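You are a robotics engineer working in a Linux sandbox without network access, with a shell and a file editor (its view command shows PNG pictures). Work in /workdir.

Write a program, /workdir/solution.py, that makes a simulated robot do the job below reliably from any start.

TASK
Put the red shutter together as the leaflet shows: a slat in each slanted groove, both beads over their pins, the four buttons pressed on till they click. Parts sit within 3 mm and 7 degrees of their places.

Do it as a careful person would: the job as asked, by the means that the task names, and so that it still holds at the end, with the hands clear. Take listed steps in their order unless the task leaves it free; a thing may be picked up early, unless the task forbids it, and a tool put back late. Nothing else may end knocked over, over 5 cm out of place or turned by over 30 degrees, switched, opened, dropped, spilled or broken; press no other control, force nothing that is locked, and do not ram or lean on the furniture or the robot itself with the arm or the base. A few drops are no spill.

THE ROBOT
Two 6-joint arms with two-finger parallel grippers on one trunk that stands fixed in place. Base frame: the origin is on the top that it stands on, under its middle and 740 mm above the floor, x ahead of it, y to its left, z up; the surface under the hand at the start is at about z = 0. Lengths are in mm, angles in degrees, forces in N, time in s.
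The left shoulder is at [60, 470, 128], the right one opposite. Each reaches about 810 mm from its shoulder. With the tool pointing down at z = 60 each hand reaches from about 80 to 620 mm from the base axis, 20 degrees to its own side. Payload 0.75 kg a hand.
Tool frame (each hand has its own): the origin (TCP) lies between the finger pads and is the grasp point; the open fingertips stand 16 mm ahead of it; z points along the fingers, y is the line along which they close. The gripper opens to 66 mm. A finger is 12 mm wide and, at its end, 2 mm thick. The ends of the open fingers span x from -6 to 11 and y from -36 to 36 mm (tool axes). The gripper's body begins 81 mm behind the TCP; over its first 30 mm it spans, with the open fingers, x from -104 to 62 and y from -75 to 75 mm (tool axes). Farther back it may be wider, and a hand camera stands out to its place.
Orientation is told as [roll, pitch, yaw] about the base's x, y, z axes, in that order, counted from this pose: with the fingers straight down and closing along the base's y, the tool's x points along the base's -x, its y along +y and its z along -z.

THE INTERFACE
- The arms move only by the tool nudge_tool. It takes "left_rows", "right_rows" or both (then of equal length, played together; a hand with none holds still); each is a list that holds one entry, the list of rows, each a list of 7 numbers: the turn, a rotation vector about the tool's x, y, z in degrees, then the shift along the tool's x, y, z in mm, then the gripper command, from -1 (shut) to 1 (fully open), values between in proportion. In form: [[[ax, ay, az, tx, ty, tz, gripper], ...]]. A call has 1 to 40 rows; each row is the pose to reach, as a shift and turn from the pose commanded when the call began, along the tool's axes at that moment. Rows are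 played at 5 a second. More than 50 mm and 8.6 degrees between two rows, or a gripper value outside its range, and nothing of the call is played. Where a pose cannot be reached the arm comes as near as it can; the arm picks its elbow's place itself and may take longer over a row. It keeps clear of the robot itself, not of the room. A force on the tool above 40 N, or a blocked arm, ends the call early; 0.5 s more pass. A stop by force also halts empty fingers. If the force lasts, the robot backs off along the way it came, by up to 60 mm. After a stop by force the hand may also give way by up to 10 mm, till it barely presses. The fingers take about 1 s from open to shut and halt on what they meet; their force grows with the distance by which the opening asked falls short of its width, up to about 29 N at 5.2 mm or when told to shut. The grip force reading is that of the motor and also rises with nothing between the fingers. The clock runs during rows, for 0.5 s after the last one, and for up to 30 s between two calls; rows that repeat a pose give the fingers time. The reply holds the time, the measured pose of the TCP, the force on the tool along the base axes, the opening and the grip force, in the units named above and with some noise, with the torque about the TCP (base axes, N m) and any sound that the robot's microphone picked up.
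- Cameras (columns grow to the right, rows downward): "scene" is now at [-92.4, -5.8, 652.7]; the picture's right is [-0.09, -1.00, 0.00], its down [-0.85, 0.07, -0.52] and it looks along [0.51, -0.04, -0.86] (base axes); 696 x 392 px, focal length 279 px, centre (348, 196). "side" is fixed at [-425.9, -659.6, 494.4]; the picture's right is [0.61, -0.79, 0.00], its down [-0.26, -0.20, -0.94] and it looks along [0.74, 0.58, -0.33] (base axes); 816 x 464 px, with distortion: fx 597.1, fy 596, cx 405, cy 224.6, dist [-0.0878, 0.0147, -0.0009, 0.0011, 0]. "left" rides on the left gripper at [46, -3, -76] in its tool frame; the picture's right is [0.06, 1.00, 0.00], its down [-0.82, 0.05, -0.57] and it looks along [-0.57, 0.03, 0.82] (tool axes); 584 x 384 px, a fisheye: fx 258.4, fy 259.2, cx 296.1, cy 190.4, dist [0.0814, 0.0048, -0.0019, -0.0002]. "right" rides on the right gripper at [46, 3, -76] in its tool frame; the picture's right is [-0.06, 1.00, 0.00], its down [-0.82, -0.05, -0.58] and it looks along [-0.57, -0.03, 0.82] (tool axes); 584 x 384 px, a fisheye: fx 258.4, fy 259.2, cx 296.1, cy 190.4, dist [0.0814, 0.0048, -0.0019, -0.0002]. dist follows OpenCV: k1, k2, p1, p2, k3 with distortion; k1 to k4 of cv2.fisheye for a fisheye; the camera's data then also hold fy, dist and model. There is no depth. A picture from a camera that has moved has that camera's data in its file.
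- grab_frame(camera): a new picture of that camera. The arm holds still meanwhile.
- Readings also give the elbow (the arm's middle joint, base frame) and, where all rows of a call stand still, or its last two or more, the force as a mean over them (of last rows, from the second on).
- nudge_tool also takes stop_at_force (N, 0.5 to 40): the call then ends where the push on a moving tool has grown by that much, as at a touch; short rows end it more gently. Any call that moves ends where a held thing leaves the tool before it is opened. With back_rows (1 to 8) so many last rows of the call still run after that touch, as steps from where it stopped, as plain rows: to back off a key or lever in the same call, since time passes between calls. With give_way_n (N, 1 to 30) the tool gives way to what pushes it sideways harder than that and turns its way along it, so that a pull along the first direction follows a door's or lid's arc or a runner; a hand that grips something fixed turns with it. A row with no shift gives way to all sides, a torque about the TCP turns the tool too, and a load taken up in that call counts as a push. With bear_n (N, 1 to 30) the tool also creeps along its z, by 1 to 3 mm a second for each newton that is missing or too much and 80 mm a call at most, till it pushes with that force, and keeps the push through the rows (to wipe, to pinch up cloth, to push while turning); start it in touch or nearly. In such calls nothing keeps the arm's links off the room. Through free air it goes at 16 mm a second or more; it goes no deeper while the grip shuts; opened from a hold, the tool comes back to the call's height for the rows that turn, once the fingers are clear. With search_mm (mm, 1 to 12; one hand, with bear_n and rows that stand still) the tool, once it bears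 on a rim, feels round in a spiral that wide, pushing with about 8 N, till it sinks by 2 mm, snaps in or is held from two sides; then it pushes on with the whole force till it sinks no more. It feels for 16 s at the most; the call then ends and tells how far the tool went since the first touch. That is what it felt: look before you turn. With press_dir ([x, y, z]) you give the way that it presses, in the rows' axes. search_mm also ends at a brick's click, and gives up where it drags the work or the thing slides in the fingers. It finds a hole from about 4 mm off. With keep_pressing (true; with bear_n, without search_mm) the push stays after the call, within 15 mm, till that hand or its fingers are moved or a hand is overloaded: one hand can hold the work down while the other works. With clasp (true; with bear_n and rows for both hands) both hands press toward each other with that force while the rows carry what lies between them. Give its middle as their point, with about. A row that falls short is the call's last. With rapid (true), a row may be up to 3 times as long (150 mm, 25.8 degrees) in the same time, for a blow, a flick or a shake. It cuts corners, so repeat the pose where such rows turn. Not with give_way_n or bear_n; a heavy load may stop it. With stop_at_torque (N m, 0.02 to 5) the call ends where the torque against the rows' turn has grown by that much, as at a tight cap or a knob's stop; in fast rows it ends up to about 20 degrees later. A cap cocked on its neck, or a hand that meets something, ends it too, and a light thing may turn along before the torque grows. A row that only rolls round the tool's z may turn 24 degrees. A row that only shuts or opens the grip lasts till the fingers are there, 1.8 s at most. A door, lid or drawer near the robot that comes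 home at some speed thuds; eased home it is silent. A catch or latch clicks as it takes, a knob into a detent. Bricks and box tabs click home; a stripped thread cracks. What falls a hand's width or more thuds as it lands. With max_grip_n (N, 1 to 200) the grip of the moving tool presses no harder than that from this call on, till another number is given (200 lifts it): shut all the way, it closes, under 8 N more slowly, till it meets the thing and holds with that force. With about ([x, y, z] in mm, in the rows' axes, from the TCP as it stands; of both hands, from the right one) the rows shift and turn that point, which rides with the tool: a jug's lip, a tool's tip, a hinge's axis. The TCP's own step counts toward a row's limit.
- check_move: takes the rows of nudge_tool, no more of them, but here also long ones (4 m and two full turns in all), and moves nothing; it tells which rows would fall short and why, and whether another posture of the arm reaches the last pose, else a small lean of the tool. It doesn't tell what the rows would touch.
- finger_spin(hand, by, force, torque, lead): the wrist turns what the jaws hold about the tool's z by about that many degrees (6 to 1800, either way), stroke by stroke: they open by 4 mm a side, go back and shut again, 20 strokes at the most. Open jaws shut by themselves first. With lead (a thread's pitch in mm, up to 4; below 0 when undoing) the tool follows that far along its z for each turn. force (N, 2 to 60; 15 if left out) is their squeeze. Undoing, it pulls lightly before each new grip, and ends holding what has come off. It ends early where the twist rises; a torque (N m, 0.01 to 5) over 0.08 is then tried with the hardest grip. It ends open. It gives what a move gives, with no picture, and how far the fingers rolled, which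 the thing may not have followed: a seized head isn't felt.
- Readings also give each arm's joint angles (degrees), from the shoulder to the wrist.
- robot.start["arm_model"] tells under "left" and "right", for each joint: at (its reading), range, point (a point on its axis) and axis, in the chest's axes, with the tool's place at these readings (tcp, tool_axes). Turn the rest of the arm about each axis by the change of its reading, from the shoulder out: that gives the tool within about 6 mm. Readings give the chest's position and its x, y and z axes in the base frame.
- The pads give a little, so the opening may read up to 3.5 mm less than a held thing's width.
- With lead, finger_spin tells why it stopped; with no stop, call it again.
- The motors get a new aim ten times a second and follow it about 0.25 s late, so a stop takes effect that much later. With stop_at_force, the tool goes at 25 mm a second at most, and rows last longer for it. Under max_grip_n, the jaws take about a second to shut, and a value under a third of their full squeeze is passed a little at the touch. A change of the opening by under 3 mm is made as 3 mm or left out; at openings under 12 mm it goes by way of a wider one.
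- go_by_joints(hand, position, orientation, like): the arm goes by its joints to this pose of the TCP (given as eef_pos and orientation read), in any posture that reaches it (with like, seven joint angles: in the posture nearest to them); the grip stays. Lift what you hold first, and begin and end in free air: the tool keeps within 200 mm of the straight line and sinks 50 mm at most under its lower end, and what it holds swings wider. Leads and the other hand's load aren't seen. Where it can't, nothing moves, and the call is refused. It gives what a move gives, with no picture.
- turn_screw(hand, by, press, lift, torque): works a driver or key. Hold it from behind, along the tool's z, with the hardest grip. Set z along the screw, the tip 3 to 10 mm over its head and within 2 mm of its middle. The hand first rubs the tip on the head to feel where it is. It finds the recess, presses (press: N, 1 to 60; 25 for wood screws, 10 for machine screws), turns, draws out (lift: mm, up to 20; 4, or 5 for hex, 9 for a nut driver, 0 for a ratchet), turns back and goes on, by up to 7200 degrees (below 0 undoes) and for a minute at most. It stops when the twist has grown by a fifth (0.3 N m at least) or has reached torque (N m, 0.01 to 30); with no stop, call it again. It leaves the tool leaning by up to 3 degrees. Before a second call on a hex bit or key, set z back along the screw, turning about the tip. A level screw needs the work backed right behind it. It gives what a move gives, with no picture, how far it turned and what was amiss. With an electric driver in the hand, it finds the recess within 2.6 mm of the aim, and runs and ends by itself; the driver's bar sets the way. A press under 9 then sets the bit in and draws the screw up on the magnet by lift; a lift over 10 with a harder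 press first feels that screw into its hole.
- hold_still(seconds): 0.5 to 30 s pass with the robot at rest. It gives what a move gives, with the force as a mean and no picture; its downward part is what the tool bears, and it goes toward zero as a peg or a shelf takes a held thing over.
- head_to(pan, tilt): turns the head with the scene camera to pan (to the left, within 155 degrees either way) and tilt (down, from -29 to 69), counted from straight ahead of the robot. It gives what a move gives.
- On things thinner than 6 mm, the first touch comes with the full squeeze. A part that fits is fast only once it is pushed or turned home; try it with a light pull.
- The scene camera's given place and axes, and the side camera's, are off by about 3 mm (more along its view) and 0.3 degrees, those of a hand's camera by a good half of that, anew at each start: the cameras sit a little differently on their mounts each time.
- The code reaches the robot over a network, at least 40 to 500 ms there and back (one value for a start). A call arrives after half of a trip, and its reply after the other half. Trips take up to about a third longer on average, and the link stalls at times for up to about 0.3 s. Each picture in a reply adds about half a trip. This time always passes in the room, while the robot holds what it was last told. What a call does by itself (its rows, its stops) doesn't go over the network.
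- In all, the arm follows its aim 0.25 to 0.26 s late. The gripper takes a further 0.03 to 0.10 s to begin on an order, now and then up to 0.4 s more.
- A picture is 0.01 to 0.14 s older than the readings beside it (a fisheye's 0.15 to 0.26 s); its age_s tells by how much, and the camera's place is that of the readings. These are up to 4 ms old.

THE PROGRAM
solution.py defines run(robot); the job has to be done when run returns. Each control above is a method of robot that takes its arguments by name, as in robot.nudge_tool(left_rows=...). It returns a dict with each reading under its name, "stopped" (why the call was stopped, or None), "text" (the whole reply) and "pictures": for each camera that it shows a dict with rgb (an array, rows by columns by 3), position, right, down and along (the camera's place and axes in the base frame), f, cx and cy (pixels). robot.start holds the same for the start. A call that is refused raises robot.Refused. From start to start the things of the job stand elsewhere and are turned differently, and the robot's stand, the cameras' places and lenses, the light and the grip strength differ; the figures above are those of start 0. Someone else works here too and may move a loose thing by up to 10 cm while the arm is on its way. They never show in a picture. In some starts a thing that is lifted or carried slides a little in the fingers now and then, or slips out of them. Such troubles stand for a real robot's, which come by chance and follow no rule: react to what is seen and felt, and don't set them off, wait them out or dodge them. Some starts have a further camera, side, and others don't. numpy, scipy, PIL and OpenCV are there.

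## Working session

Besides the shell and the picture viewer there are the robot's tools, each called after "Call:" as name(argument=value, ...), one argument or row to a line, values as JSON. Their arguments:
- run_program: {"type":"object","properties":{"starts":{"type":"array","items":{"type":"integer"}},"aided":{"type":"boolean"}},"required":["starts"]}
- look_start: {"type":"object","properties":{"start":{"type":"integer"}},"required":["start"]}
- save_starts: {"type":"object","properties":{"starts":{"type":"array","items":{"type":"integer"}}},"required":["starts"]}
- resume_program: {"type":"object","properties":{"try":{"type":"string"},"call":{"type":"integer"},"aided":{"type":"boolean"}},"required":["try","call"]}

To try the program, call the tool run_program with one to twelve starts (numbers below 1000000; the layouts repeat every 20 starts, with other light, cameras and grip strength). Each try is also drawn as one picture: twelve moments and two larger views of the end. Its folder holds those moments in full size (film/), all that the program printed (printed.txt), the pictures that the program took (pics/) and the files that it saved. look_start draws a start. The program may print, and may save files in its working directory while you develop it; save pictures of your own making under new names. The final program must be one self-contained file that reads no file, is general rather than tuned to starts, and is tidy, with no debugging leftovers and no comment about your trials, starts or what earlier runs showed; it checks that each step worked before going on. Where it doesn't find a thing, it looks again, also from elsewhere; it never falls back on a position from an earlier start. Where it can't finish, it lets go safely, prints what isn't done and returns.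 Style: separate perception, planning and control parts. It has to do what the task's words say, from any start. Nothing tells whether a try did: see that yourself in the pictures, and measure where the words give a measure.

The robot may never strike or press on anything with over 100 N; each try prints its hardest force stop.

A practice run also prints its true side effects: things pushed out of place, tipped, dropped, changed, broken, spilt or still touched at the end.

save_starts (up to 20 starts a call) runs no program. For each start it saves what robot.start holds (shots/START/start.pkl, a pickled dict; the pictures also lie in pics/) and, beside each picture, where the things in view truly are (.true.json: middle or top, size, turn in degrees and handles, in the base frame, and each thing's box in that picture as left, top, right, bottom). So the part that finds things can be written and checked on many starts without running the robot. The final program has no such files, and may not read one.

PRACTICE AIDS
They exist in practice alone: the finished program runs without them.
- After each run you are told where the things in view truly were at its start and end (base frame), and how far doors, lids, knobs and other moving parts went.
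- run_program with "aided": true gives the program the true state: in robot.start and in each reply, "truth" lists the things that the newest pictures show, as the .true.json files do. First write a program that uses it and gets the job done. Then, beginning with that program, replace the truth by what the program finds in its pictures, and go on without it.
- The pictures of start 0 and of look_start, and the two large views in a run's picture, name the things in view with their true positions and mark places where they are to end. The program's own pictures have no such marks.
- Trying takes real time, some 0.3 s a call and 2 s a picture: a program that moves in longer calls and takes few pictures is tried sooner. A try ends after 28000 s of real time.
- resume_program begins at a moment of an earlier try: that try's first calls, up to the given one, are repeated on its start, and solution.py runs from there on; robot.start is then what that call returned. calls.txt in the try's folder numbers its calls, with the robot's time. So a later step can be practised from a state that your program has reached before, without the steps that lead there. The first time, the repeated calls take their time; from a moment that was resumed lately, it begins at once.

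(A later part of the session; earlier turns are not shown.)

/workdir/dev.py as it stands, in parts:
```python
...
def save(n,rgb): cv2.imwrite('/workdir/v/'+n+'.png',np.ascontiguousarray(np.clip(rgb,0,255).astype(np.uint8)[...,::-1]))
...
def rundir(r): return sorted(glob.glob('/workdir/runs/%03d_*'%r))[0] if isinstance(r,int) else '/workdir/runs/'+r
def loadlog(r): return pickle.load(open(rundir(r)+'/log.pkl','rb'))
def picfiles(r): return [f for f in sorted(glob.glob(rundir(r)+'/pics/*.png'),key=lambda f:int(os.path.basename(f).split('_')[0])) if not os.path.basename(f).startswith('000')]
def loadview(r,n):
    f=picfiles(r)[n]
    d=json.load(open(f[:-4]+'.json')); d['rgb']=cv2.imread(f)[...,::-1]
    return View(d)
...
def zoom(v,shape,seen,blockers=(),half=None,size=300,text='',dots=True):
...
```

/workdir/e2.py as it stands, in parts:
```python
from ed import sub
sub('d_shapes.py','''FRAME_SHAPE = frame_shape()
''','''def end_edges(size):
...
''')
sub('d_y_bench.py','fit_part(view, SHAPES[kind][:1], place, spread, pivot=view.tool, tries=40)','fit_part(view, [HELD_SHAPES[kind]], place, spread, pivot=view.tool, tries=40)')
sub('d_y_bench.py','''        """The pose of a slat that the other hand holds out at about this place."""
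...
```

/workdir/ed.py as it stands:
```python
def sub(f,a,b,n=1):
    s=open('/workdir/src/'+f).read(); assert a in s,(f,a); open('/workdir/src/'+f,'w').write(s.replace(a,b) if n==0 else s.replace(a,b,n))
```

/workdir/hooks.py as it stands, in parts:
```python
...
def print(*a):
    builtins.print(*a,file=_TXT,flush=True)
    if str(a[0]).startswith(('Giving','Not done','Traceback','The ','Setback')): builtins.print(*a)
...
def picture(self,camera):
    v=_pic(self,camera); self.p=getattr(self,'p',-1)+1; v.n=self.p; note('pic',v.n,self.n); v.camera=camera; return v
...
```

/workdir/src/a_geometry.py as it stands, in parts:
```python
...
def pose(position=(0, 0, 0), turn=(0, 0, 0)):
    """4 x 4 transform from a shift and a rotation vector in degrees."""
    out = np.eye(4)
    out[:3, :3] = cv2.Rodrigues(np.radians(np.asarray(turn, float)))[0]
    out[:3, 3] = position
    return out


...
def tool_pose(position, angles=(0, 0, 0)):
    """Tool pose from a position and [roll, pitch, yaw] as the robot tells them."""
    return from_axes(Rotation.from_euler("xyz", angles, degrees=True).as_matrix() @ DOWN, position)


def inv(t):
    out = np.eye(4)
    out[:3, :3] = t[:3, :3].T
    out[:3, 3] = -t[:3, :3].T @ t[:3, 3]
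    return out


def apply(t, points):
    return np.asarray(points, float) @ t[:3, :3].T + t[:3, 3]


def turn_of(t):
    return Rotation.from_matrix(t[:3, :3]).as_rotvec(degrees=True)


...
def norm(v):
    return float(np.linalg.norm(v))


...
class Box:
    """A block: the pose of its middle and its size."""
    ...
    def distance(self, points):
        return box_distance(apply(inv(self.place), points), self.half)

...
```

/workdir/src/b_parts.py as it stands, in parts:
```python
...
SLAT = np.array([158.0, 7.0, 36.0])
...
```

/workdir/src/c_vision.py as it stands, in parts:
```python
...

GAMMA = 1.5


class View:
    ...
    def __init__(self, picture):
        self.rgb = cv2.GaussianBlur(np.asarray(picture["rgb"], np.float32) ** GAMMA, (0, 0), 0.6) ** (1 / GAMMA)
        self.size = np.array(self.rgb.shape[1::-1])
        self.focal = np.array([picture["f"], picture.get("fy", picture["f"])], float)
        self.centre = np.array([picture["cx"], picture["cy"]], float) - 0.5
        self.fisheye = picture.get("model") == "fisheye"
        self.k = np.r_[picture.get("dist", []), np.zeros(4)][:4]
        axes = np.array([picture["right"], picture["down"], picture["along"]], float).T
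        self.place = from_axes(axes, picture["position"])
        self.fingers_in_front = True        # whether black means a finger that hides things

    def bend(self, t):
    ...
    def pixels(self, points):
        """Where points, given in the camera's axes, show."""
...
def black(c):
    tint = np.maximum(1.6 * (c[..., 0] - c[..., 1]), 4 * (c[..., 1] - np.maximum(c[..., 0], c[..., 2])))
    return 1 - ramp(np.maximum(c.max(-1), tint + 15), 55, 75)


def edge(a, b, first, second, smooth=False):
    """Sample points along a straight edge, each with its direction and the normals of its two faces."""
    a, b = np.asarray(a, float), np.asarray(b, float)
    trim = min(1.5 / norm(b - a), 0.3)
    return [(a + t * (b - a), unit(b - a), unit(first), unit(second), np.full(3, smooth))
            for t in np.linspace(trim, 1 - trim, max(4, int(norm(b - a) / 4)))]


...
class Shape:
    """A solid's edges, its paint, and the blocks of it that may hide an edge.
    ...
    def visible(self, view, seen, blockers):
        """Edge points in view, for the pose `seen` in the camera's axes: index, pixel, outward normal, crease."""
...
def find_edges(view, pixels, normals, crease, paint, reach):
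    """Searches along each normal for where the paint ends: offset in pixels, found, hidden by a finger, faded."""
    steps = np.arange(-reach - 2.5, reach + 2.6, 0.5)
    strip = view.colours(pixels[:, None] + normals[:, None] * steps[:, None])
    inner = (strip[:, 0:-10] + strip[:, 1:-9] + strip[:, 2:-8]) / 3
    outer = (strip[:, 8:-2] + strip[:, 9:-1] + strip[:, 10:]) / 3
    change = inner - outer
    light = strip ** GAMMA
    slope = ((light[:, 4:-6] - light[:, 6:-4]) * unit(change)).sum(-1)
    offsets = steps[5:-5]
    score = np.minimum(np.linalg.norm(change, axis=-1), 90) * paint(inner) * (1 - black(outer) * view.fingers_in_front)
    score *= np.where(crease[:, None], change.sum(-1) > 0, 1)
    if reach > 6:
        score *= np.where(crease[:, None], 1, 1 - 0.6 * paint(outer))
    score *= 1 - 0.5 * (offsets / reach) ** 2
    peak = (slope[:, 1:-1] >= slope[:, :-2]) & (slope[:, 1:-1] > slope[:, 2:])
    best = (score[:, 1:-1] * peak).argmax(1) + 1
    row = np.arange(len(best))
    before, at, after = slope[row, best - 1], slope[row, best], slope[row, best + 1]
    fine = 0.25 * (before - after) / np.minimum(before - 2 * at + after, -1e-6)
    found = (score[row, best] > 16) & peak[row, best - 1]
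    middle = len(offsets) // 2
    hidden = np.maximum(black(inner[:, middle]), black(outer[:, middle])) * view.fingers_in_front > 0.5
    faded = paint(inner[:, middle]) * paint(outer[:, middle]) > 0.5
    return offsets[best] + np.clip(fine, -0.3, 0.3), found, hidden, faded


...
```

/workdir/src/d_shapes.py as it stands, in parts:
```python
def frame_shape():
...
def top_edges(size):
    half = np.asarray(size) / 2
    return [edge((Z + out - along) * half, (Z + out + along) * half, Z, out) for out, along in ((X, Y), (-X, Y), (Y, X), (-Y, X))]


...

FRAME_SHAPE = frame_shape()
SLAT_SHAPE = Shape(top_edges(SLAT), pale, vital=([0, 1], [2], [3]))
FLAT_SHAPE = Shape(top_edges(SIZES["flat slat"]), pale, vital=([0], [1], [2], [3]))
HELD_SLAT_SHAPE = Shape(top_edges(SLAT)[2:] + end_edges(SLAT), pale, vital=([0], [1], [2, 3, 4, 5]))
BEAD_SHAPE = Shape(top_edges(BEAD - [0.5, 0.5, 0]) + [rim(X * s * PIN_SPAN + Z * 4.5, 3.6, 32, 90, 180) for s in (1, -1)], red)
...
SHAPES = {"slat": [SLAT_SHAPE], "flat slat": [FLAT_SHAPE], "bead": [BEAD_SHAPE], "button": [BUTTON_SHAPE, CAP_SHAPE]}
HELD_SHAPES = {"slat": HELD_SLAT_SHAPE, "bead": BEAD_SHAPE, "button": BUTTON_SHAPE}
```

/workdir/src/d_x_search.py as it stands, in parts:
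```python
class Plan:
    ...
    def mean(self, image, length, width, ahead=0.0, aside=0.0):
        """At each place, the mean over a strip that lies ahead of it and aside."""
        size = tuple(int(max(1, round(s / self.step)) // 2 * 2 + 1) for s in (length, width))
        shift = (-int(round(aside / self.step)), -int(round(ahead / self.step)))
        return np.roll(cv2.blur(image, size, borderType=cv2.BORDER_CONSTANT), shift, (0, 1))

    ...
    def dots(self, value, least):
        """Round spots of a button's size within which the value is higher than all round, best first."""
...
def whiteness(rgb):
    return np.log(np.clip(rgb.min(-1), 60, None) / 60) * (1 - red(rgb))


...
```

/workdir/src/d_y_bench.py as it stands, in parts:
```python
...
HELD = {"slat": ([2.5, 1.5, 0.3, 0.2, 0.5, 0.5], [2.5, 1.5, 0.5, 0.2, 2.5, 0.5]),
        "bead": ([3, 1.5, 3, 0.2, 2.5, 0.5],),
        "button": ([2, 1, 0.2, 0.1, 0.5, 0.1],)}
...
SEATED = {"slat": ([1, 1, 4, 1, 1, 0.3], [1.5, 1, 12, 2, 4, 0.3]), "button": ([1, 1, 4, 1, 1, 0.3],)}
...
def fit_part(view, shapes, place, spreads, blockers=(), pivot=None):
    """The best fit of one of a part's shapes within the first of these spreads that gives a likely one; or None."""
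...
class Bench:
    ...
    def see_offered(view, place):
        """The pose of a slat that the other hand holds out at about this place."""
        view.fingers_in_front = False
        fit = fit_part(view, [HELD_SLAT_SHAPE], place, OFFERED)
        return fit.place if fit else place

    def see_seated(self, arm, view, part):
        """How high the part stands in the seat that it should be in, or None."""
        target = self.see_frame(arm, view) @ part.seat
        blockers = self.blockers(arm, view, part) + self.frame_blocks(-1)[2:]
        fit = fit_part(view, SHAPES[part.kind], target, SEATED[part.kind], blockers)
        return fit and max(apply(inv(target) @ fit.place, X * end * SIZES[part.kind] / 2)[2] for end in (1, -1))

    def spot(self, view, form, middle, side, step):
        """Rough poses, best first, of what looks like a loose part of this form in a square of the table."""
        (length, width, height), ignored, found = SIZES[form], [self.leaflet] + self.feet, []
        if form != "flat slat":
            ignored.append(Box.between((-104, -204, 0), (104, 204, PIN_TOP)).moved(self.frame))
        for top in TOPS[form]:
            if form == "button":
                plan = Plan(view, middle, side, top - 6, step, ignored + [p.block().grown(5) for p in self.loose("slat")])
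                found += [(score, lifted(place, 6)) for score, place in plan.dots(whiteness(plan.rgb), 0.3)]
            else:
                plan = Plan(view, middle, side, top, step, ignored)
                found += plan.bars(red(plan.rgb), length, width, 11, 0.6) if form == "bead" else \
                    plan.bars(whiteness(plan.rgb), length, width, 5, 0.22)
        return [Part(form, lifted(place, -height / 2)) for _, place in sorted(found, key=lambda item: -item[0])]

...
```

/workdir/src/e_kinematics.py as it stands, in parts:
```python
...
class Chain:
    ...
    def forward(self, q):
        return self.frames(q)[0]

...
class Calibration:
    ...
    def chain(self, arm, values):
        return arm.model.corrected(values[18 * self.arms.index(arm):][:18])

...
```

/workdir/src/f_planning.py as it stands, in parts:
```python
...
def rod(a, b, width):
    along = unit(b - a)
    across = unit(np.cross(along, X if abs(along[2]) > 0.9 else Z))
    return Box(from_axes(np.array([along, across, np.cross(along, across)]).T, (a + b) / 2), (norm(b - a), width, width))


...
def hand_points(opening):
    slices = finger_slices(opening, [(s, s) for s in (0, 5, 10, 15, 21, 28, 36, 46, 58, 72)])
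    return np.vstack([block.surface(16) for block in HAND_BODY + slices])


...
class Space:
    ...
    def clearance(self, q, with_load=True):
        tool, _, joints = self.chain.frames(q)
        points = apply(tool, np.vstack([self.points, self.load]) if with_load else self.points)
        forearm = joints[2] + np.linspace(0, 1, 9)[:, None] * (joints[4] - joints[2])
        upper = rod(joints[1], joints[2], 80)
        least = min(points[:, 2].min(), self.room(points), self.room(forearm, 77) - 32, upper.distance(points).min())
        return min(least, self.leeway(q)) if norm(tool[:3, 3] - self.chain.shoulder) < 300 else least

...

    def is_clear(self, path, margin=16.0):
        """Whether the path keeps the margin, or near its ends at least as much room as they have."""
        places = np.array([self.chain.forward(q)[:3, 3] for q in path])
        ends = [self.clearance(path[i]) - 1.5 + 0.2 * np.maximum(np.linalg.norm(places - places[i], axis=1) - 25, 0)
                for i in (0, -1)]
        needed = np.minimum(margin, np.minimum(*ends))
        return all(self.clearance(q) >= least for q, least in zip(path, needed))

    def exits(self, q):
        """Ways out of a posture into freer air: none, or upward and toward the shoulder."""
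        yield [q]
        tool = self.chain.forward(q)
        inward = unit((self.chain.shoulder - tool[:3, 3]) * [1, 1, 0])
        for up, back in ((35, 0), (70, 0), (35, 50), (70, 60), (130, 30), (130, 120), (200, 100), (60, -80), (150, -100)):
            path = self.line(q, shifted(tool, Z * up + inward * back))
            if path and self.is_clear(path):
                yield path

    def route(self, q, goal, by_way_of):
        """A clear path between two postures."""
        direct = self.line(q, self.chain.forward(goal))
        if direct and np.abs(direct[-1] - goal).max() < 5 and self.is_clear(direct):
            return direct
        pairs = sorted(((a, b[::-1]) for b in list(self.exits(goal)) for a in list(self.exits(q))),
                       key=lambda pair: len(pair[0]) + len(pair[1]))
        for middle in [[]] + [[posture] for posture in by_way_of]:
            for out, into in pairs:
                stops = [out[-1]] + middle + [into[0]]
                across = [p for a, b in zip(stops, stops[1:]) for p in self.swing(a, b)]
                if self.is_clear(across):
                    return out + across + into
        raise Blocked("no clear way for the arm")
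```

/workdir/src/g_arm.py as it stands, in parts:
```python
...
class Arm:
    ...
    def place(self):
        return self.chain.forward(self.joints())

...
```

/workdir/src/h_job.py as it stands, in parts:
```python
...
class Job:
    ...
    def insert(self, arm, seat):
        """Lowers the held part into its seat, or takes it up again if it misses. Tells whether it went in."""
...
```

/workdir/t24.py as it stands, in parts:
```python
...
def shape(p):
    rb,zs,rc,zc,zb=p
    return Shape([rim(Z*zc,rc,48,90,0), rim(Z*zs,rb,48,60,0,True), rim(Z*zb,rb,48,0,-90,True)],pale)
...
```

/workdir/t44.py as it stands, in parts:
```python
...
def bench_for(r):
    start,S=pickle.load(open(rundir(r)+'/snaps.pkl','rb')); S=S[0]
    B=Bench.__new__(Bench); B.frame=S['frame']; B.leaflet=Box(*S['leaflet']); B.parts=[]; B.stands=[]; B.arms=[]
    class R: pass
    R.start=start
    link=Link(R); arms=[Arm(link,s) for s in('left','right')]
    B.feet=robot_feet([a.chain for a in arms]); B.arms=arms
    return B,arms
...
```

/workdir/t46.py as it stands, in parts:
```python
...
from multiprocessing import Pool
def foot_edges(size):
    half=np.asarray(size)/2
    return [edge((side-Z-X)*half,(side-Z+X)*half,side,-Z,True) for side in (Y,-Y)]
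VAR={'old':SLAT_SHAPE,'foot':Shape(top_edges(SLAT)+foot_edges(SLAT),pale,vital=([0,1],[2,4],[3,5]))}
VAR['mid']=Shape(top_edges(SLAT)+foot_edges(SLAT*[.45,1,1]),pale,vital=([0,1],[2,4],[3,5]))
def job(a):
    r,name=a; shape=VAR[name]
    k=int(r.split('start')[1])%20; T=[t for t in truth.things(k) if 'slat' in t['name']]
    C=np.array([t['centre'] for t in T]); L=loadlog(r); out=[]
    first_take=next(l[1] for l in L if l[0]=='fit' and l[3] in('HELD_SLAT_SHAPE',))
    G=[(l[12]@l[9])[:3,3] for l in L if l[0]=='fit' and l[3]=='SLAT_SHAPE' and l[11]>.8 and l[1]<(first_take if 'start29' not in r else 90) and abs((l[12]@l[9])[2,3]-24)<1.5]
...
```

View /workdir/v/a.png

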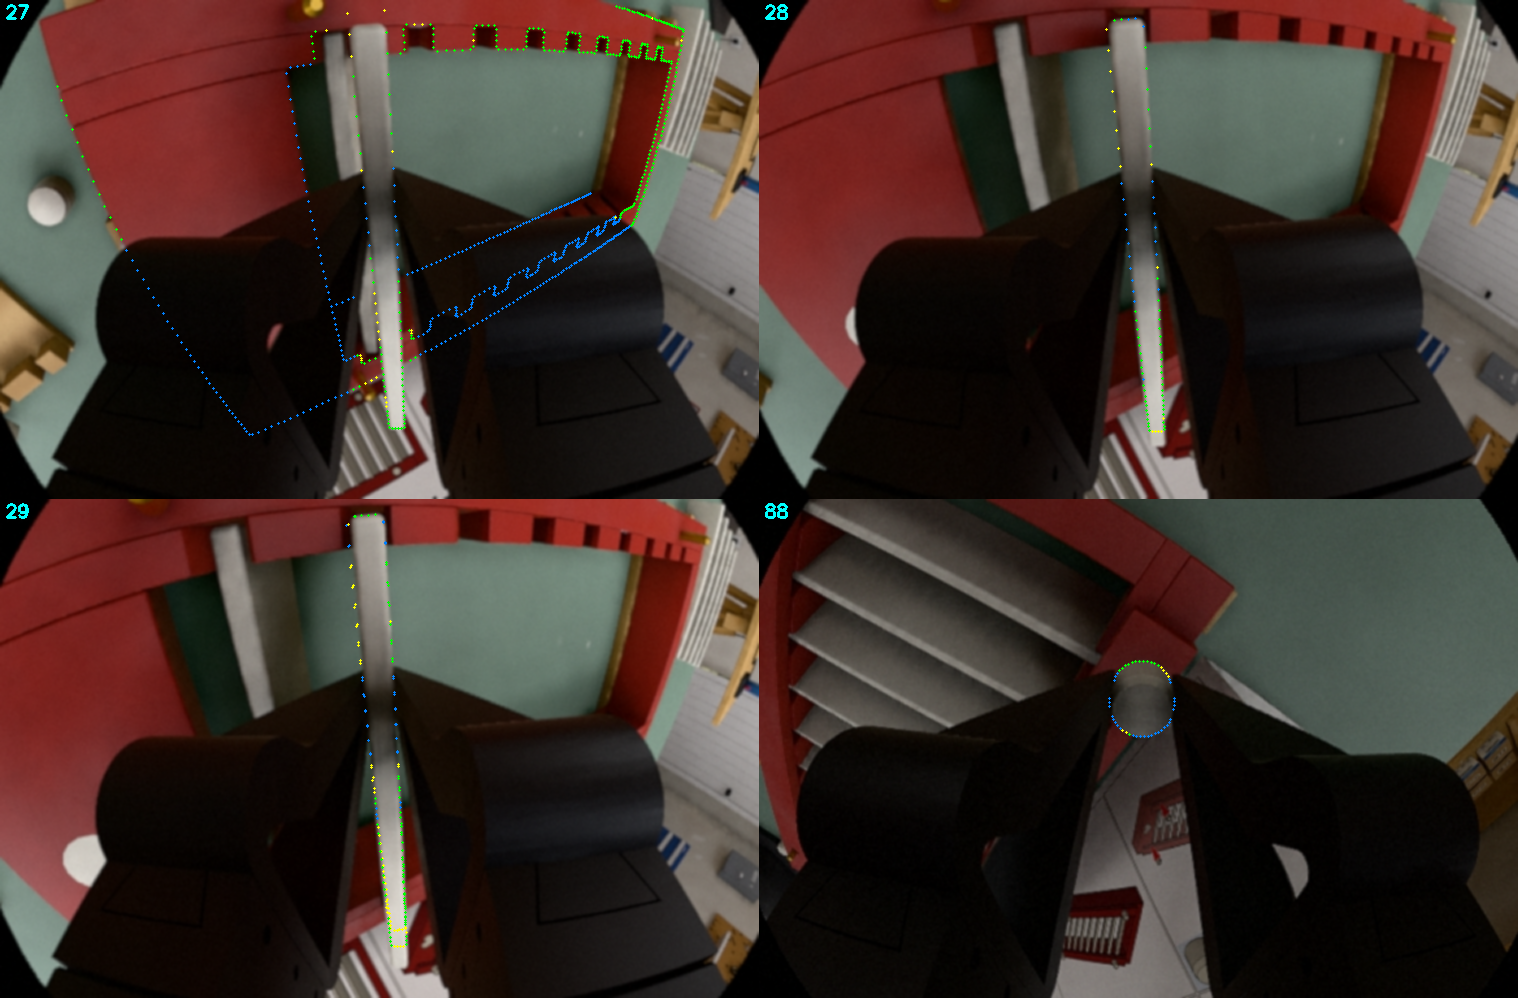

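```bash
cd /workdir && cat > t48.py <<'E'
from dev import *
for d in sorted(glob.glob('runs/024_*')+glob.glob('runs/021_*')):
    r=os.path.basename(d); out={'left':[],'right':[]}
    for f in picfiles(r)[::3]:
        cam=os.path.basename(f)[:-4].split('_')[1]
        if cam in out:
            im=cv2.imread(f).max(-1); out[cam].append((np.percentile(im[:130,60:-60],[50,95]).tolist()+[np.percentile(im[300:370,80:130],50)]))
    print(r,*[(c,np.percentile(np.array(v)[:,0],[0,50,100]).round(),np.percentile(np.array(v)[:,1],[0,50,100]).round(),np.percentile(np.array(v)[:,2],[50,100])) for c,v in out.items()])
E
python3 t48.py | sed 's/array//g; s/[(),]//g'
```

```text
021_start10 'left' [128. 142. 151.] [158. 193. 254.] [23. 79.] 'right' [108. 142. 160.] [160. 191. 241.] [20. 48.]
021_start11 'left' [111. 124. 147.] [140. 179. 197.] [12. 73.] 'right' [106. 125. 144.] [148. 172. 226.] [13. 48.]
021_start12 'left' [ 90. 105. 119.] [131. 176. 200.] [ 9. 59.] 'right' [123. 134. 150.] [151. 180. 227.] [16. 20.]
021_start13 'left' [111. 122. 134.] [141. 167. 189.] [ 7. 45.] 'right' [121. 141. 166.] [160. 202. 254.] [12. 55.]
021_start14 'left' [113. 142. 155.] [170. 211. 246.] [22. 70.] 'right' [101. 120. 136.] [143. 160. 223.] [17. 20.]
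021_start15 'left' [127. 145. 162.] [186. 211. 250.] [ 21. 112.] 'right' [128. 156. 170.] [171. 208. 255.] [24.5 72. ]
021_start16 'left' [112. 129. 147.] [154. 177. 240.] [17.5 93. ] 'right' [117. 134. 152.] [167. 179. 230.] [14.5 17. ]
021_start17 'left' [122. 136. 147.] [179. 193. 213.] [23. 69.] 'right' [116. 138. 150.] [152. 184. 232.] [16. 48.]
021_start18 'left' [119. 138. 159.] [156. 202. 244.] [14. 56.] 'right' [114. 138. 148.] [163. 188. 221.] [18. 25.]
021_start19 'left' [129. 151. 172.] [195. 228. 255.] [22. 78.] 'right' [116. 140. 158.] [160. 189. 225.] [16. 51.]
021_start5 'left' [112. 132. 149.] [165. 206. 230.] [ 10.5 109. ] 'right' [102. 138. 160.] [154. 182. 226.] [19. 58.]
021_start6 'left' [126. 149. 155.] [163. 195. 224.] [ 53. 116.] 'right' [109. 142. 165.] [155. 197. 234.] [19. 64.]
024_start21 'left' [127. 154. 165.] [173. 218. 254.] [ 21.5 109. ] 'right' [121. 134. 162.] [144. 190. 242.] [19. 51.]
024_start22 'left' [116. 128. 163.] [175. 194. 254.] [ 20. 104.] 'right' [117. 130. 167.] [160. 194. 241.] [15.5 49. ]
024_start23 'left' [127. 140. 156.] [167. 213. 255.] [ 24. 107.] 'right' [ 94. 129. 142.] [137. 172. 245.] [17.5 48. ]
024_start24 'left' [122. 132. 144.] [167. 185. 236.] [22. 63.] 'right' [119. 140. 166.] [167. 182. 242.] [18. 23.]
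024_start25 'left' [71. 76. 90.] [ 96. 109. 131.] [ 6. 58.] 'right' [107. 120. 154.] [141. 159. 224.] [13. 17.]
024_start27 'left' [124. 136. 148.] [160. 186. 240.] [ 19.5 122. ] 'right' [110. 137. 156.] [154. 179. 235.] [16. 50.]
024_start28 'left' [107. 129. 153.] [143. 190. 238.] [17.5 91. ] 'right' [115. 134. 151.] [152. 172. 225.] [18.5 48. ]
024_start29 'left' [113. 160. 189.] [166. 200. 252.] [23.5 78. ] 'right' [189. 241. 255.] [245. 255. 255.] [28. 99.]
024_start33 'left' [109. 126. 147.] [147. 169. 213.] [ 8. 69.] 'right' [115. 141. 174.] [143. 184. 254.] [16. 55.]
024_start36 'left' [113. 136. 160.] [157. 190. 252.] [ 14.5 116. ] 'right' [123. 134. 156.] [160. 185. 232.] [14.5 45. ]
024_start37 'left' [111. 127. 144.] [134. 181. 227.] [15. 96.] 'right' [114. 158. 173.] [162. 192. 255.] [19.5 63. ]
024_start38 'left' [118. 137. 149.] [167. 214. 254.] [18. 66.] 'right' [ 95. 130. 142.] [147. 169. 210.] [12. 18.]
```

```bash
cd /workdir && python3 - <<'E'
from dev import *
o=[]
for d in sorted(glob.glob('runs/024_*')+glob.glob('runs/021_*')):
    f=[f for f in picfiles(os.path.basename(d)) if 'scene' in f][0]; im=cv2.imread(f).max(-1); o.append((int(np.median(im[:130])),int(np.median(im))))
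print(o)
E
python3 - <<'E'
import sys; sys.path.insert(0,'/workdir')
import os; os.chdir('/workdir')
from ed import sub
sub('c_vision.py','''GAMMA = 1.5
''','''GAMMA = 1.5
BRIGHTNESS = 130            # a darker picture is brightened to this
''')
sub('c_vision.py','''        self.size = np.array(self.rgb.shape[1::-1])
''','''        self.size = np.array(self.rgb.shape[1::-1])
        self.rgb *= np.clip(BRIGHTNESS / (np.median(self.rgb[:self.size[1] // 3].max(-1)) + 1), 1, 2.5)
''')
sub('c_vision.py','''        self.fingers_in_front = True        # whether black means a finger that hides things
''','''        self.finger_line = 0.3 * self.size[1] * self.fisheye        # below this row, black is a finger that hides things
''')
sub('c_vision.py','''    offsets = steps[5:-5]
    score = np.minimum(np.linalg.norm(change, axis=-1), 90) * paint(inner) * (1 - black(outer) * view.fingers_in_front)
''','''    offsets, by_fingers = steps[5:-5], pixels[:, 1] > view.finger_line
    score = np.minimum(np.linalg.norm(change, axis=-1), 90) * paint(inner) * (1 - black(outer) * by_fingers[:, None])
''')
sub('c_vision.py','''black(outer[:, middle])) * view.fingers_in_front > 0.5''','''black(outer[:, middle])) * by_fingers > 0.5''')
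sub('d_y_bench.py','''        view.fingers_in_front = False
''','''        view.finger_line = np.inf
''')
sub('d_shapes.py','''FRAME_SHAPE = frame_shape()
SLAT_SHAPE = Shape(top_edges(SLAT), pale, vital=([0, 1], [2], [3]))
''','''def foot_edges(size):
    """The middle part of each lower long edge, of which those count that bound a side in a picture."""
    half = np.asarray(size) * [0.22, 0.5, 0.5]
    return [edge((side - Z - X) * half, (side - Z + X) * half, side, -Z, True) for side in (Y, -Y)]


FRAME_SHAPE = frame_shape()
SLAT_SHAPE = Shape(top_edges(SLAT) + foot_edges(SLAT), pale, vital=([0, 1], [2, 4], [3, 5]))
SEATED_SLAT_SHAPE = Shape(top_edges(SLAT), pale, vital=([0], [1], [2, 3]))
''')
sub('d_shapes.py','''HELD_SHAPES = ''','''SEATED_SHAPES = {"slat": [SEATED_SLAT_SHAPE], "button": SHAPES["button"]}
HELD_SHAPES = ''')
sub('d_y_bench.py','''fit_part(view, SHAPES[part.kind], target, SEATED[part.kind], blockers)''','''fit_part(view, SEATED_SHAPES[part.kind], target, SEATED[part.kind], blockers)''')
sub('d_y_bench.py','''plan.dots(whiteness(plan.rgb), 0.3)''','''plan.dots(whiteness(plan.rgb), 0.15)''')
E
cat > t49.py <<'E'
# re-run logged held / seated fits with the present code
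from dev import *
from multiprocessing import Pool
def job(r):
    L=loadlog(r); out=[]; done=set()
    for l in L:
        if l[0]!='fit' or l[2]=='scene' or (l[1],l[3]) in done: continue
        seated=l[3]=='SLAT_SHAPE' and abs(l[-1][2,2])<.9
        held=l[3] in('HELD_SLAT_SHAPE','BUTTON_SHAPE','BEAD_SHAPE') and norm(l[4][:3,3])<(125 if l[3]=='BUTTON_SHAPE' else 140 if l[3]!='BEAD_SHAPE' else 200) and list(l[5])[:2] in([2.5,1.5],[2,1],[3,1.5])
        if not(seated or held): continue
        done.add((l[1],l[3])); v=loadview(r,l[1]); v.place=l[12]; bl=[Box(v.place@a,b) for a,b in l[8]]
        if seated:
            f=fit_part(v,SEATED_SHAPES['slat'],l[-1],SEATED['slat'],bl)
            out.append(('seated',r,l[1],f and max(apply(inv(l[-1])@f.place,X*e*SLAT/2)[2] for e in(1,-1)),f and f.fair))
        else:
            kind={'HELD_SLAT_SHAPE':'slat','BUTTON_SHAPE':'button','BEAD_SHAPE':'bead'}[l[3]]
            if kind=='bead': continue
            f=fit_part(v,[HELD_SHAPES[kind]],l[-1],HELD[kind],pivot=v.place@l[7])
            old=[m for m in L if m[0]=='fit' and m[1]==l[1] and m[3]==l[3]][-1]
            out.append((kind,r,l[1],f and np.r_[(inv(old[9])@f.seen)[:3,3],turn_of(inv(old[9])@f.seen)],f and f.fair,old[11],f and f.count,old[10]))
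    return out
R=sum(Pool(2).map(job,[os.path.basename(d) for p in sys.argv[1:] for d in sorted(glob.glob('runs/%s*'%p))]),[])
S=[r for r in R if r[0]=='seated']; print('seated',len(S),[r[1:] for r in S if r[3] is None or abs(r[3])>2],np.percentile([r[4] for r in S if r[4]],[0,5,50]))
for kind in('slat','button'):
    S=[r for r in R if r[0]==kind]; print(kind,len(S),'nofit',[(r[1][-2:],r[2],round(r[5],2)) for r in S if r[3] is None])
    G=[r for r in S if r[3] is not None]; print(' fair',np.percentile([r[4] for r in G],[0,5,50]),'diff sd',np.std([r[3] for r in G],0),np.mean([r[3] for r in G],0))
    for r in G:
        if np.abs(r[3][:3]).max()>1: print('   ',r[1:3],r[3].round(1),np.round(r[4:],2))
E
time python3 t49.py 026
```

```text
[(135, 142), (104, 148), (100, 137), (79, 132), (121, 129), (90, 149), (76, 127), (80, 133), (86, 126), (120, 133), (68, 127), (128, 137), (99, 131), (70, 122), (93, 131), (100, 116), (105, 128), (72, 132), (87, 129), (112, 132), (72, 128), (126, 153), (94, 136), (116, 148)]
seated 42 [] [0.73 0.77 0.93]
slat 111 nofit []
 fair [0.79 0.82 0.89] diff sd [0.1  0.05 0.08 0.11 0.17 0.03] [-0.    0.   -0.01  0.01 -0.03  0.  ]
button 32 nofit [('25', 91, np.float64(0.71)), ('33', 85, np.float64(0.6)), ('33', 91, np.float64(0.66)), ('33', 93, np.float64(0.69)), ('33', 94, np.float64(0.7))]
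 fair [0.75 0.8  0.89] diff sd [0.05 0.23 0.1  0.07 0.34 0.08] [ 0.01  0.04 -0.01  0.02  0.13 -0.02]
    ('026_start25', 89) [-0.1  1.2 -0.2  0.1 -0.1 -0. ] [ 0.89  0.5  31.    4.  ]
real	0m16.485s
user	0m29.823s
sys	0m0.335s
```

```bash
cd /workdir && python3 - <<'E'
from dev import *
o={'scene':[],'left':[],'right':[]}
for d in sorted(glob.glob('runs/024_*')):
    t={'scene':[],'left':[],'right':[]}
    for f in picfiles(os.path.basename(d)):
        cam=os.path.basename(f)[:-4].split('_')[1]; t[cam].append(np.percentile(cv2.imread(f).max(-1)[::4,::4],80))
    for c in t: o[c].append(np.percentile(t[c],[0,50,100]).astype(int).tolist())
for c in o: print(c,o[c])
r='026_start25'; L=loadlog(r); l=[l for l in L if l[0]=='fit' and l[1]==27 and l[3]=='HELD_SLAT_SHAPE'][0]
v=loadview(r,27); v.place=l[12]; S=HELD_SLAT_SHAPE
for seen in (inv(v.place)@l[-1],l[9]):
  for reach in (14,2):
    idx,px,nr,cr=S.visible(v,seen,[]); off,found,hid,fad=find_edges(v,px,nr,cr,pale,reach)
    for e in range(2,6):
        m=S.edge[idx]==e
        if m.any(): print(reach,e,px[m][0].round(),found[m],off[m].round(1),hid[m])
save('a',zoom(v,S,inv(v.place)@l[-1]@pose((-79,0,10)),half=25,size=400,dots=False))
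E
```

```text
scene [[157, 157, 157], [153, 153, 153], [156, 156, 156], [140, 140, 141], [151, 152, 153], [162, 162, 163], [159, 159, 159], [152, 152, 154], [163, 164, 164], [184, 184, 185], [162, 163, 163], [173, 173, 173]]
left [[145, 165, 202], [138, 154, 189], [143, 160, 191], [141, 164, 190], [81, 92, 98], [130, 154, 183], [132, 145, 171], [134, 181, 206], [130, 147, 170], [129, 158, 181], [127, 146, 193], [141, 157, 214]]
right [[128, 153, 180], [126, 152, 183], [121, 146, 179], [133, 155, 192], [116, 140, 166], [128, 151, 181], [122, 149, 181], [202, 254, 255], [127, 165, 199], [129, 159, 186], [134, 168, 206], [124, 146, 177]]
14 2 [302. 332.] [ True  True  True  True] [-2.2 -1.9  3.1 -2.8] [False False False False]
14 4 [273.  20.] [ True  True  True  True] [0.1 0.6 0.4 0.5] [False False False False]
2 2 [302. 332.] [False False False  True] [-1.8 -1.8 -1.8  0.8] [False False False False]
2 4 [273.  20.] [ True  True  True  True] [0.1 0.6 0.4 0.5] [False False False False]
14 2 [302. 329.] [ True  True  True  True] [ 0.1  0.4  4.8 -0.3] [False False False False]
2 2 [302. 329.] [ True  True  True  True] [ 0.1  0.4  0.6 -0.3] [False False False False]
```

View /workdir/v/a.png

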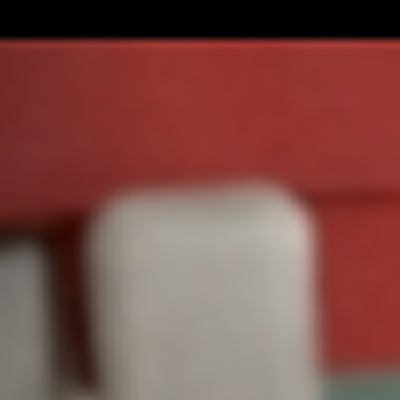

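```bash
cd /workdir && python3 - <<'E'
from ed import sub
sub('c_vision.py','BRIGHTNESS = 130 ','BRIGHTNESS = 150 ')
sub('c_vision.py','''        self.rgb *= np.clip(BRIGHTNESS / (np.median(self.rgb[:self.size[1] // 3].max(-1)) + 1), 1, 2.5)
''','''        self.rgb *= np.clip(BRIGHTNESS / (np.percentile(self.rgb.max(-1), 80) + 1), 1, 2.5)
''')
sub('d_shapes.py','vital=([0], [1], [2, 3, 4, 5]))','vital=([0], [1], [4, 5]))')
E
time python3 t49.py 026 024
```

```text
seated 141 [('024_start24', 47, np.float64(28.50354688643169), np.float64(0.9833333333333334)), ('024_start25', 51, np.float64(15.588000403147145), np.float64(0.8270676691729324)), ('024_start25', 52, np.float64(15.031173121049187), np.float64(0.8269230769230769)), ('024_start25', 53, np.float64(29.564551770145236), np.float64(0.9203007518796994))] [0.73 0.8  0.94]
slat 129 nofit [('25', 46, np.float64(0.24)), ('29', 122, np.float64(0.61)), ('29', 140, np.float64(0.44))]
 fair [0.76 0.82 0.89] diff sd [1.12 0.09 0.78 0.12 0.96 0.07] [ 0.09  0.01 -0.22  0.03  0.19 -0.  ]
    ('026_start25', 27) [ 3.7  0.  -0.9  0.2  0.7 -0. ] [ 0.91  0.81 64.   52.  ]
    ('026_start29', 98) [10.9 -0.  -0.4 -0.  -0.1 -0. ] [ 0.86  0.77 55.   53.  ]
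    ('026_start29', 110) [ 4.   0.  -0.9  0.2  0.7 -0. ] [ 0.9   0.82 59.   51.  ]
    ('024_start24', 57) [-1.3 -0.3 -1.8  0.  -1.8  0.3] [ 0.79  0.86 48.   58.  ]
    ('024_start25', 60) [-2.1  0.8  0.2  0.4  4.7 -0.5] [ 0.82  0.31 49.   10.  ]
    ('024_start29', 64) [-0.4 -0.  -1.7  0.3  1.2 -0.1] [ 0.88  0.66 54.   56.  ]
    ('024_start29', 65) [-0.5  0.  -3.4  0.2  1.   0. ] [ 0.86  0.65 48.   50.  ]
    ('024_start29', 67) [ 1.1 -0.3 -4.9 -0.1  4.9 -0.3] [ 0.84  0.7  41.   43.  ]
    ('024_start29', 84) [ 0.1  0.1 -2.1  0.6 -0.6 -0.2] [ 0.81  0.6  44.   45.  ]
    ('024_start29', 86) [-0.5  0.  -1.3  0.   1.6  0. ] [ 0.89  0.63 49.   49.  ]
    ('024_start29', 87) [-1.2  0.1  0.7  0.5  6.8  0.1] [ 0.91  0.67 56.   53.  ]
    ('024_start29', 118) [-0.3  0.1 -1.1  0.2  1.1  0. ] [ 0.91  0.67 50.   53.  ]
    ('024_start29', 119) [-0.6 -0.1 -1.4 -0.   2.  -0.1] [ 0.88  0.66 51.   52.  ]
    ('024_start29', 138) [-1.1 -0.2 -4.2 -0.4  3.3 -0. ] [ 0.84  0.65 47.   50.  ]
    ('024_start29', 139) [-0.3 -0.1 -3.3 -0.   0.6 -0.1] [ 0.87  0.66 51.   51.  ]
button 126 nofit [('25', 91, np.float64(0.71)), ('33', 85, np.float64(0.6)), ('33', 91, np.float64(0.66)), ('33', 93, np.float64(0.69)), ('33', 94, np.float64(0.7)), ('23', 94, np.float64(0.8)), ('27', 91, np.float64(0.56)), ('27', 117, np.float64(0.53)), ('27', 118, np.float64(0.5)), ('28', 88, np.float64(0.64)), ('28', 89, np.float64(0.51)), ('33', 93, np.float64(0.61)), ('33', 94, np.float64(0.64)), ('36', 91, np.float64(0.56)), ('36', 92, np.float64(0.53)), ('37', 89, np.float64(0.63)), ('38', 83, np.float64(0.48)), ('38', 101, np.float64(0.68))]
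 fair [0.71 0.77 0.9 ] diff sd [0.04 0.12 0.09 0.07 0.16 0.06] [-0.    0.01  0.    0.01  0.03 -0.  ]
    ('026_start25', 89) [-0.1  1.2 -0.2  0.1 -0.1 -0. ] [ 0.89  0.5  31.    4.  ]
real	0m43.552s
user	1m21.811s
sys	0m0.479s
```

```bash
cd /workdir && python3 - <<'E'
from t44 import *
r='026_start25'; B,arms=bench_for(r); L=loadlog(r); arm=arms[1]
C={l[1]:l for l in L if l[0]=='call'}
start,S=pickle.load(open(rundir(r)+'/snaps.pkl','rb'))
cam=np.array(start['pictures']['scene']['position']); print(cam)
post=rod(Z*90,cam,50)
s=[s for s in S if s['n']==412][-1]; aim=s['arms'][1][0]
for row in C[413][3]['right_rows'][0][:8]:
    t=aim@pose(row[3:6],row[:3]); P=apply(t,hand_points(17))
    print(t[:3,3].round(),'post',post.distance(P).min().round(1),'feet',min(b.distance(P).min() for b in B.feet[:7]).round(1),'axis',np.hypot(*P[:,:2].T).min().round(1), P[np.hypot(*P[:,:2].T).argmin()].round())
rep=C[413][4]; t=tool_pose(rep['right_eef_pos'],rep['right_orientation']);P=apply(t,hand_points(17))
print(t[:3,3].round(),'post',post.distance(P).min().round(1),'feet',min(b.distance(P).min() for b in B.feet[:7]).round(1),'axis',np.hypot(*P[:,:2].T).min().round(1), P[np.hypot(*P[:,:2].T).argmin()].round())
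E
ls runs/026_start25/film | head -20
```

```text
[-102.5   -7.4  643.7]
[-36. -95.  69.] post 18.2 feet 5.9 axis 44.2 [ -2. -44. 162.]
[-39. -85.  85.] post 8.1 feet 2.3 axis 34.5 [ -4. -34. 154.]
[-44. -65. 116.] post -11.9 feet 6.3 axis 17.3 [ -9. -15. 185.]
[-50. -46. 147.] post -23.2 feet 17.6 axis 7.9 [ -1.  -8. 217.]
[-55. -26. 178.] post -21.5 feet 47.6 axis 13.4 [ -7.  12. 248.]
[-59.  -7. 209.] post -22.1 feet 78.8 axis 12.7 [-12.  -5. 253.]
[-53.   4. 217.] post -23.3 feet 86.8 axis 5.4 [ -5.   1. 261.]
[-44.   6. 208.] post -24.6 feet 76.8 axis 3.2 [ -3.  -2. 239.]
[-44. -63. 115.] post -14.6 feet 5.1 axis 14.8 [ -9. -12. 184.]
00_0s.png
01_40s.png
02_63s.png
03_122s.png
04_180s.png
05_226s.png
06_317s.png
07_402s.png
08_564s.png
09_784s.png
10_871s.png
11_987s.png
```

View /workdir/start0/pics/000_side.png

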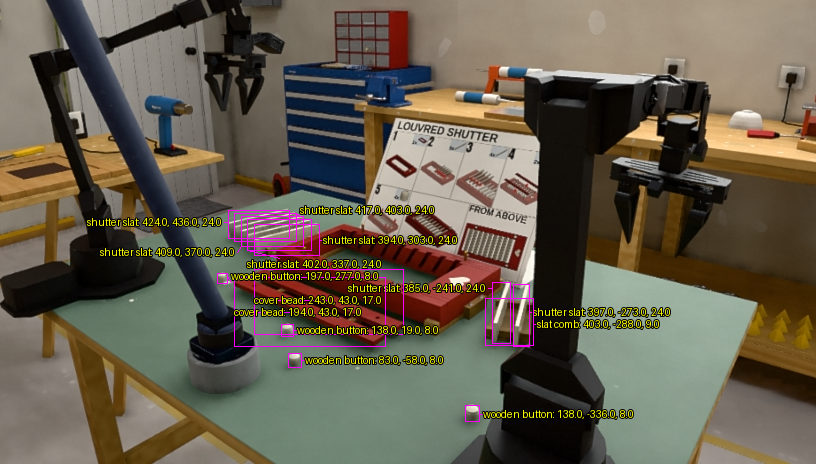

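```bash
cd /workdir && python3 - <<'E'
from ed import sub
sub('f_planning.py','''    def is_clear(self, path, margin=16.0):
        """Whether the path keeps the margin, or near its ends at least as much room as they have."""
        places = np.array([self.chain.forward(q)[:3, 3] for q in path])
        ends = [self.clearance(path[i]) - 1.5 + 0.2 * np.maximum(np.linalg.norm(places - places[i], axis=1) - 25, 0)
                for i in (0, -1)]
        needed = np.minimum(margin, np.minimum(*ends))
        return all(self.clearance(q) >= least for q, least in zip(path, needed))
''','''    def is_clear(self, path, ends, margin=16.0):
        """Whether the path keeps the margin, or near the route's ends at least as much room as they have."""
        places, needed = np.array([self.chain.forward(q)[:3, 3] for q in path]), margin
        for end in ends:
            apart = np.linalg.norm(places - self.chain.forward(end)[:3, 3], axis=1)
            needed = np.minimum(needed, self.clearance(end) - 1.5 + 0.2 * np.maximum(apart - 25, 0))
        return all(self.clearance(q) >= least for q, least in zip(path, needed))
''')
sub('f_planning.py','if path and self.is_clear(path):','if path and self.is_clear(path, [q]):')
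sub('f_planning.py','and self.is_clear(direct):','and self.is_clear(direct, [q, goal]):')
sub('f_planning.py','if self.is_clear(across):','if self.is_clear(across, [q, goal]):')
E
cat t9.py; time python3 t9.py 2>&1 | tail -30
```

```text
from dev import *
import truth,time,sys
def setup(k):
    J=Job(FakeRobot(k)); J.bench.find_frame(View(J.link.reading['pictures']['scene'])); T=truth.things(k)
    J.bench.frame=pose((np.array(J.bench.frame[:3,3])-[40,20,0]).__truediv__(50).round()*50+[40,20,0])
    sl=np.array([t['centre'] for t in T if 'shutter slat' in t['name']])
    for side in (sl[sl[:,1]>0],sl[sl[:,1]<0]):
        side=side[np.argsort(side[:,1])]; d=side[-1]-side[0]
        for c in side: J.bench.parts.append(Part('slat',pose(c,(0,0,np.degrees(np.arctan2(-d[0],d[1]))))))
    for t in T:
        if 'bead' in t['name']: J.bench.parts.append(Part('bead',pose(np.array(t['centre'])-[0,0,.5],(0,0,t['yaw']))))
        if 'button' in t['name']: J.bench.parts.append(Part('button',pose(t['centre'])))
    J.bench.stands=[STANDS[p.kind].moved(p.place) for p in J.bench.parts if p.kind in STANDS]
    return J
if __name__=='__main__':
  for k in (map(int,sys.argv[1:]) if sys.argv[1:] else range(20)):
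    J=setup(k); out=[]; t=time.time()
    for kind in SEATS:
        while J.bench.free_seats(kind):
            seats=J.bench.free_seats(kind); seats=seats[:1] if kind=='slat' else seats
            try: part,seat,a=J.planner.choose(kind,seats)
            except Blocked as e: out.append('!!'+str(e)); break
            T=J.planner.options([part],[seat]); _,a,b=T[part,0]
            part.seat=seat; part.place=J.bench.frame@seat; part.seated=True
            out.append(f"{a.arm.side[0]}{a.lean}{b.arm.side[0].upper()+str(b.lean) if (a.arm,a.lean)!=(b.arm,b.lean) else ''}({min(a.merit,b.merit):.0f})")
        out.append('|')
    print(k,J.bench.frame[:2,3],' '.join(out),round(time.time()-t),flush=True)
0 [390.  20.] r0(20) r0(26) r0(26) r0(25) l0R0(26) l0R0(26) l0R0(26) l0(25) l0(25) | l0(23) r0(23) | r0(28) l0(27) r0(22) l0(28) | 16
1 [390. -80.] r0(21) r0(25) r0(25) r0(25) l0R0(24) l0R0(24) l0R0(24) l0R0(24) l0R0(24) | r0(23) l0(23) | r0(23) l-14(20) r-14(25) l0(28) | 26
2 [340. -30.] r0(20) r0(25) r0(25) r0(24) l0R0(26) l0R0(25) l0R0(25) l0R0(25) l0(25) | l0(24) r0(23) | r0(28) l0(28) r0(22) l0(28) | 30
3 [390. -80.] r0(21) r0(25) r0(24) r0(24) l0R0(25) l0R0(24) l0R0(24) l0R0(24) l0R0(24) | r0(23) l0(23) | r0(28) l14(24) r-28(21) l0(28) | 37
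4 [390. -80.] r0(21) r0(26) r0(26) r0(25) l0R0(26) l0R0(26) l0R0(25) l0R0(25) l0R0(25) | r0(23) l0(23) | r0(28) l14(22) r0(28) l0(27) | 20
5 [290. -80.] r0(20) r0(26) r0(26) r0(25) l0R0(25) l0R0(25) l0R0(25) l0R0(25) l0R0(24) | r0(24) l0(24) | r0(25) l0(28) r-40(12) r0(27) | 20
6 [390. -80.] r0(21) r0(26) r0(26) r0(25) l0R0(26) l0R0(25) l0R0(25) l0R0(25) l0R0(25) | r0(23) l0(23) | r0(22) l-28(18) r0(28) l0(28) | 27
7 [340. -30.] r0(20) r0(25) r0(24) r0(24) l0R0(26) l0R0(26) l0R0(26) l0R0(25) l0(25) | r0(24) r0(23) | r0(28) l0(22) r0(28) l-28(20) | 20
8 [390.  20.] r0(20) r0(26) r0(26) r0(26) l0R0(26) l0R0(26) l0R0(26) l0(25) l0(25) | l0(23) l0(23) | r0(28) l0(28) l28(18) l0(28) | 15
9 [340. -30.] r0(20) r0(26) r0(25) r0(25) l0R0(25) l0R0(25) l0R0(25) l0R0(25) l0(25) | l0(23) r0(23) | r0(28) l0(28) r0(28) l0(28) | 26
10 [340. -30.] r0(20) r0(25) r0(25) r0(25) l0R0(25) l0R0(25) l0R0(25) l0R0(25) l0(25) | r0(24) r0(23) | r0(28) l0(28) r0(28) l0(28) | 28
11 [390. -80.] r0(21) r0(25) r0(25) r0(25) l0R0(25) l0R0(24) l0R0(24) l0R0(24) l0R0(24) | r0(23) l0(23) | r0(28) l14(24) r0(28) l0(28) | 16
12 [390. -80.] r0(21) r0(25) r0(25) r0(25) l0R0(24) l0R0(24) l0R0(24) l0R0(24) l0R0(24) | r0(23) l0(23) | r0(28) l14(25) r0(28) l0(28) | 22
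13 [390. -30.] r0(20) r0(25) r0(25) r0(25) l0R0(25) l0R0(25) l0R0(25) l0R0(25) l0R0(24) | r0(23) r0(23) | r0(28) l0(24) r-28(21) l0(28) | 17
14 [390.  20.] r0(20) r0(25) r0(25) r0(25) l0R0(26) l0R0(26) l0R0(25) l0(25) l0(25) | l0(23) r0(23) | r0(28) l0(28) r0(28) l0(28) | 19
15 [390. -80.] r0(21) r0(26) r0(26) r0(26) l0R0(25) l0R0(25) l0R0(25) l0R0(24) l0R0(24) | r0(23) l0(23) | r0(28) l14(23) r0(28) l0(28) | 27
16 [390.  20.] r0(20) r0(25) r0(25) r0(24) l0R0(26) l0R0(26) l0R0(25) l0(25) l0(25) | l0(24) l0(23) | r0(28) l0(28) r0(28) l0(28) | 17
17 [390. -80.] r0(21) r0(25) r0(24) r0(24) l0R0(25) l0R0(25) l0R0(25) l0R0(25) l0R0(25) | r0(23) l0(23) | r0(28) l14(24) r0(28) l0(28) | 18
18 [390. -80.] r0(21) r0(26) r0(26) r0(26) l0R0(25) l0R0(25) l0R0(25) l0R0(25) l0R0(25) | r0(23) l0(23) | r0(28) l-14(20) r0(28) l0(28) | 15
19 [390.  20.] r0(20) r0(25) r0(25) r0(25) l0R0(24) l0R0(24) l0R0(24) l0(24) l0(24) | l0(23) r0(23) | r0(28) l0(28) r0(28) l0(28) | 17
real	7m20.934s
user	7m20.507s
sys	0m0.414s
```

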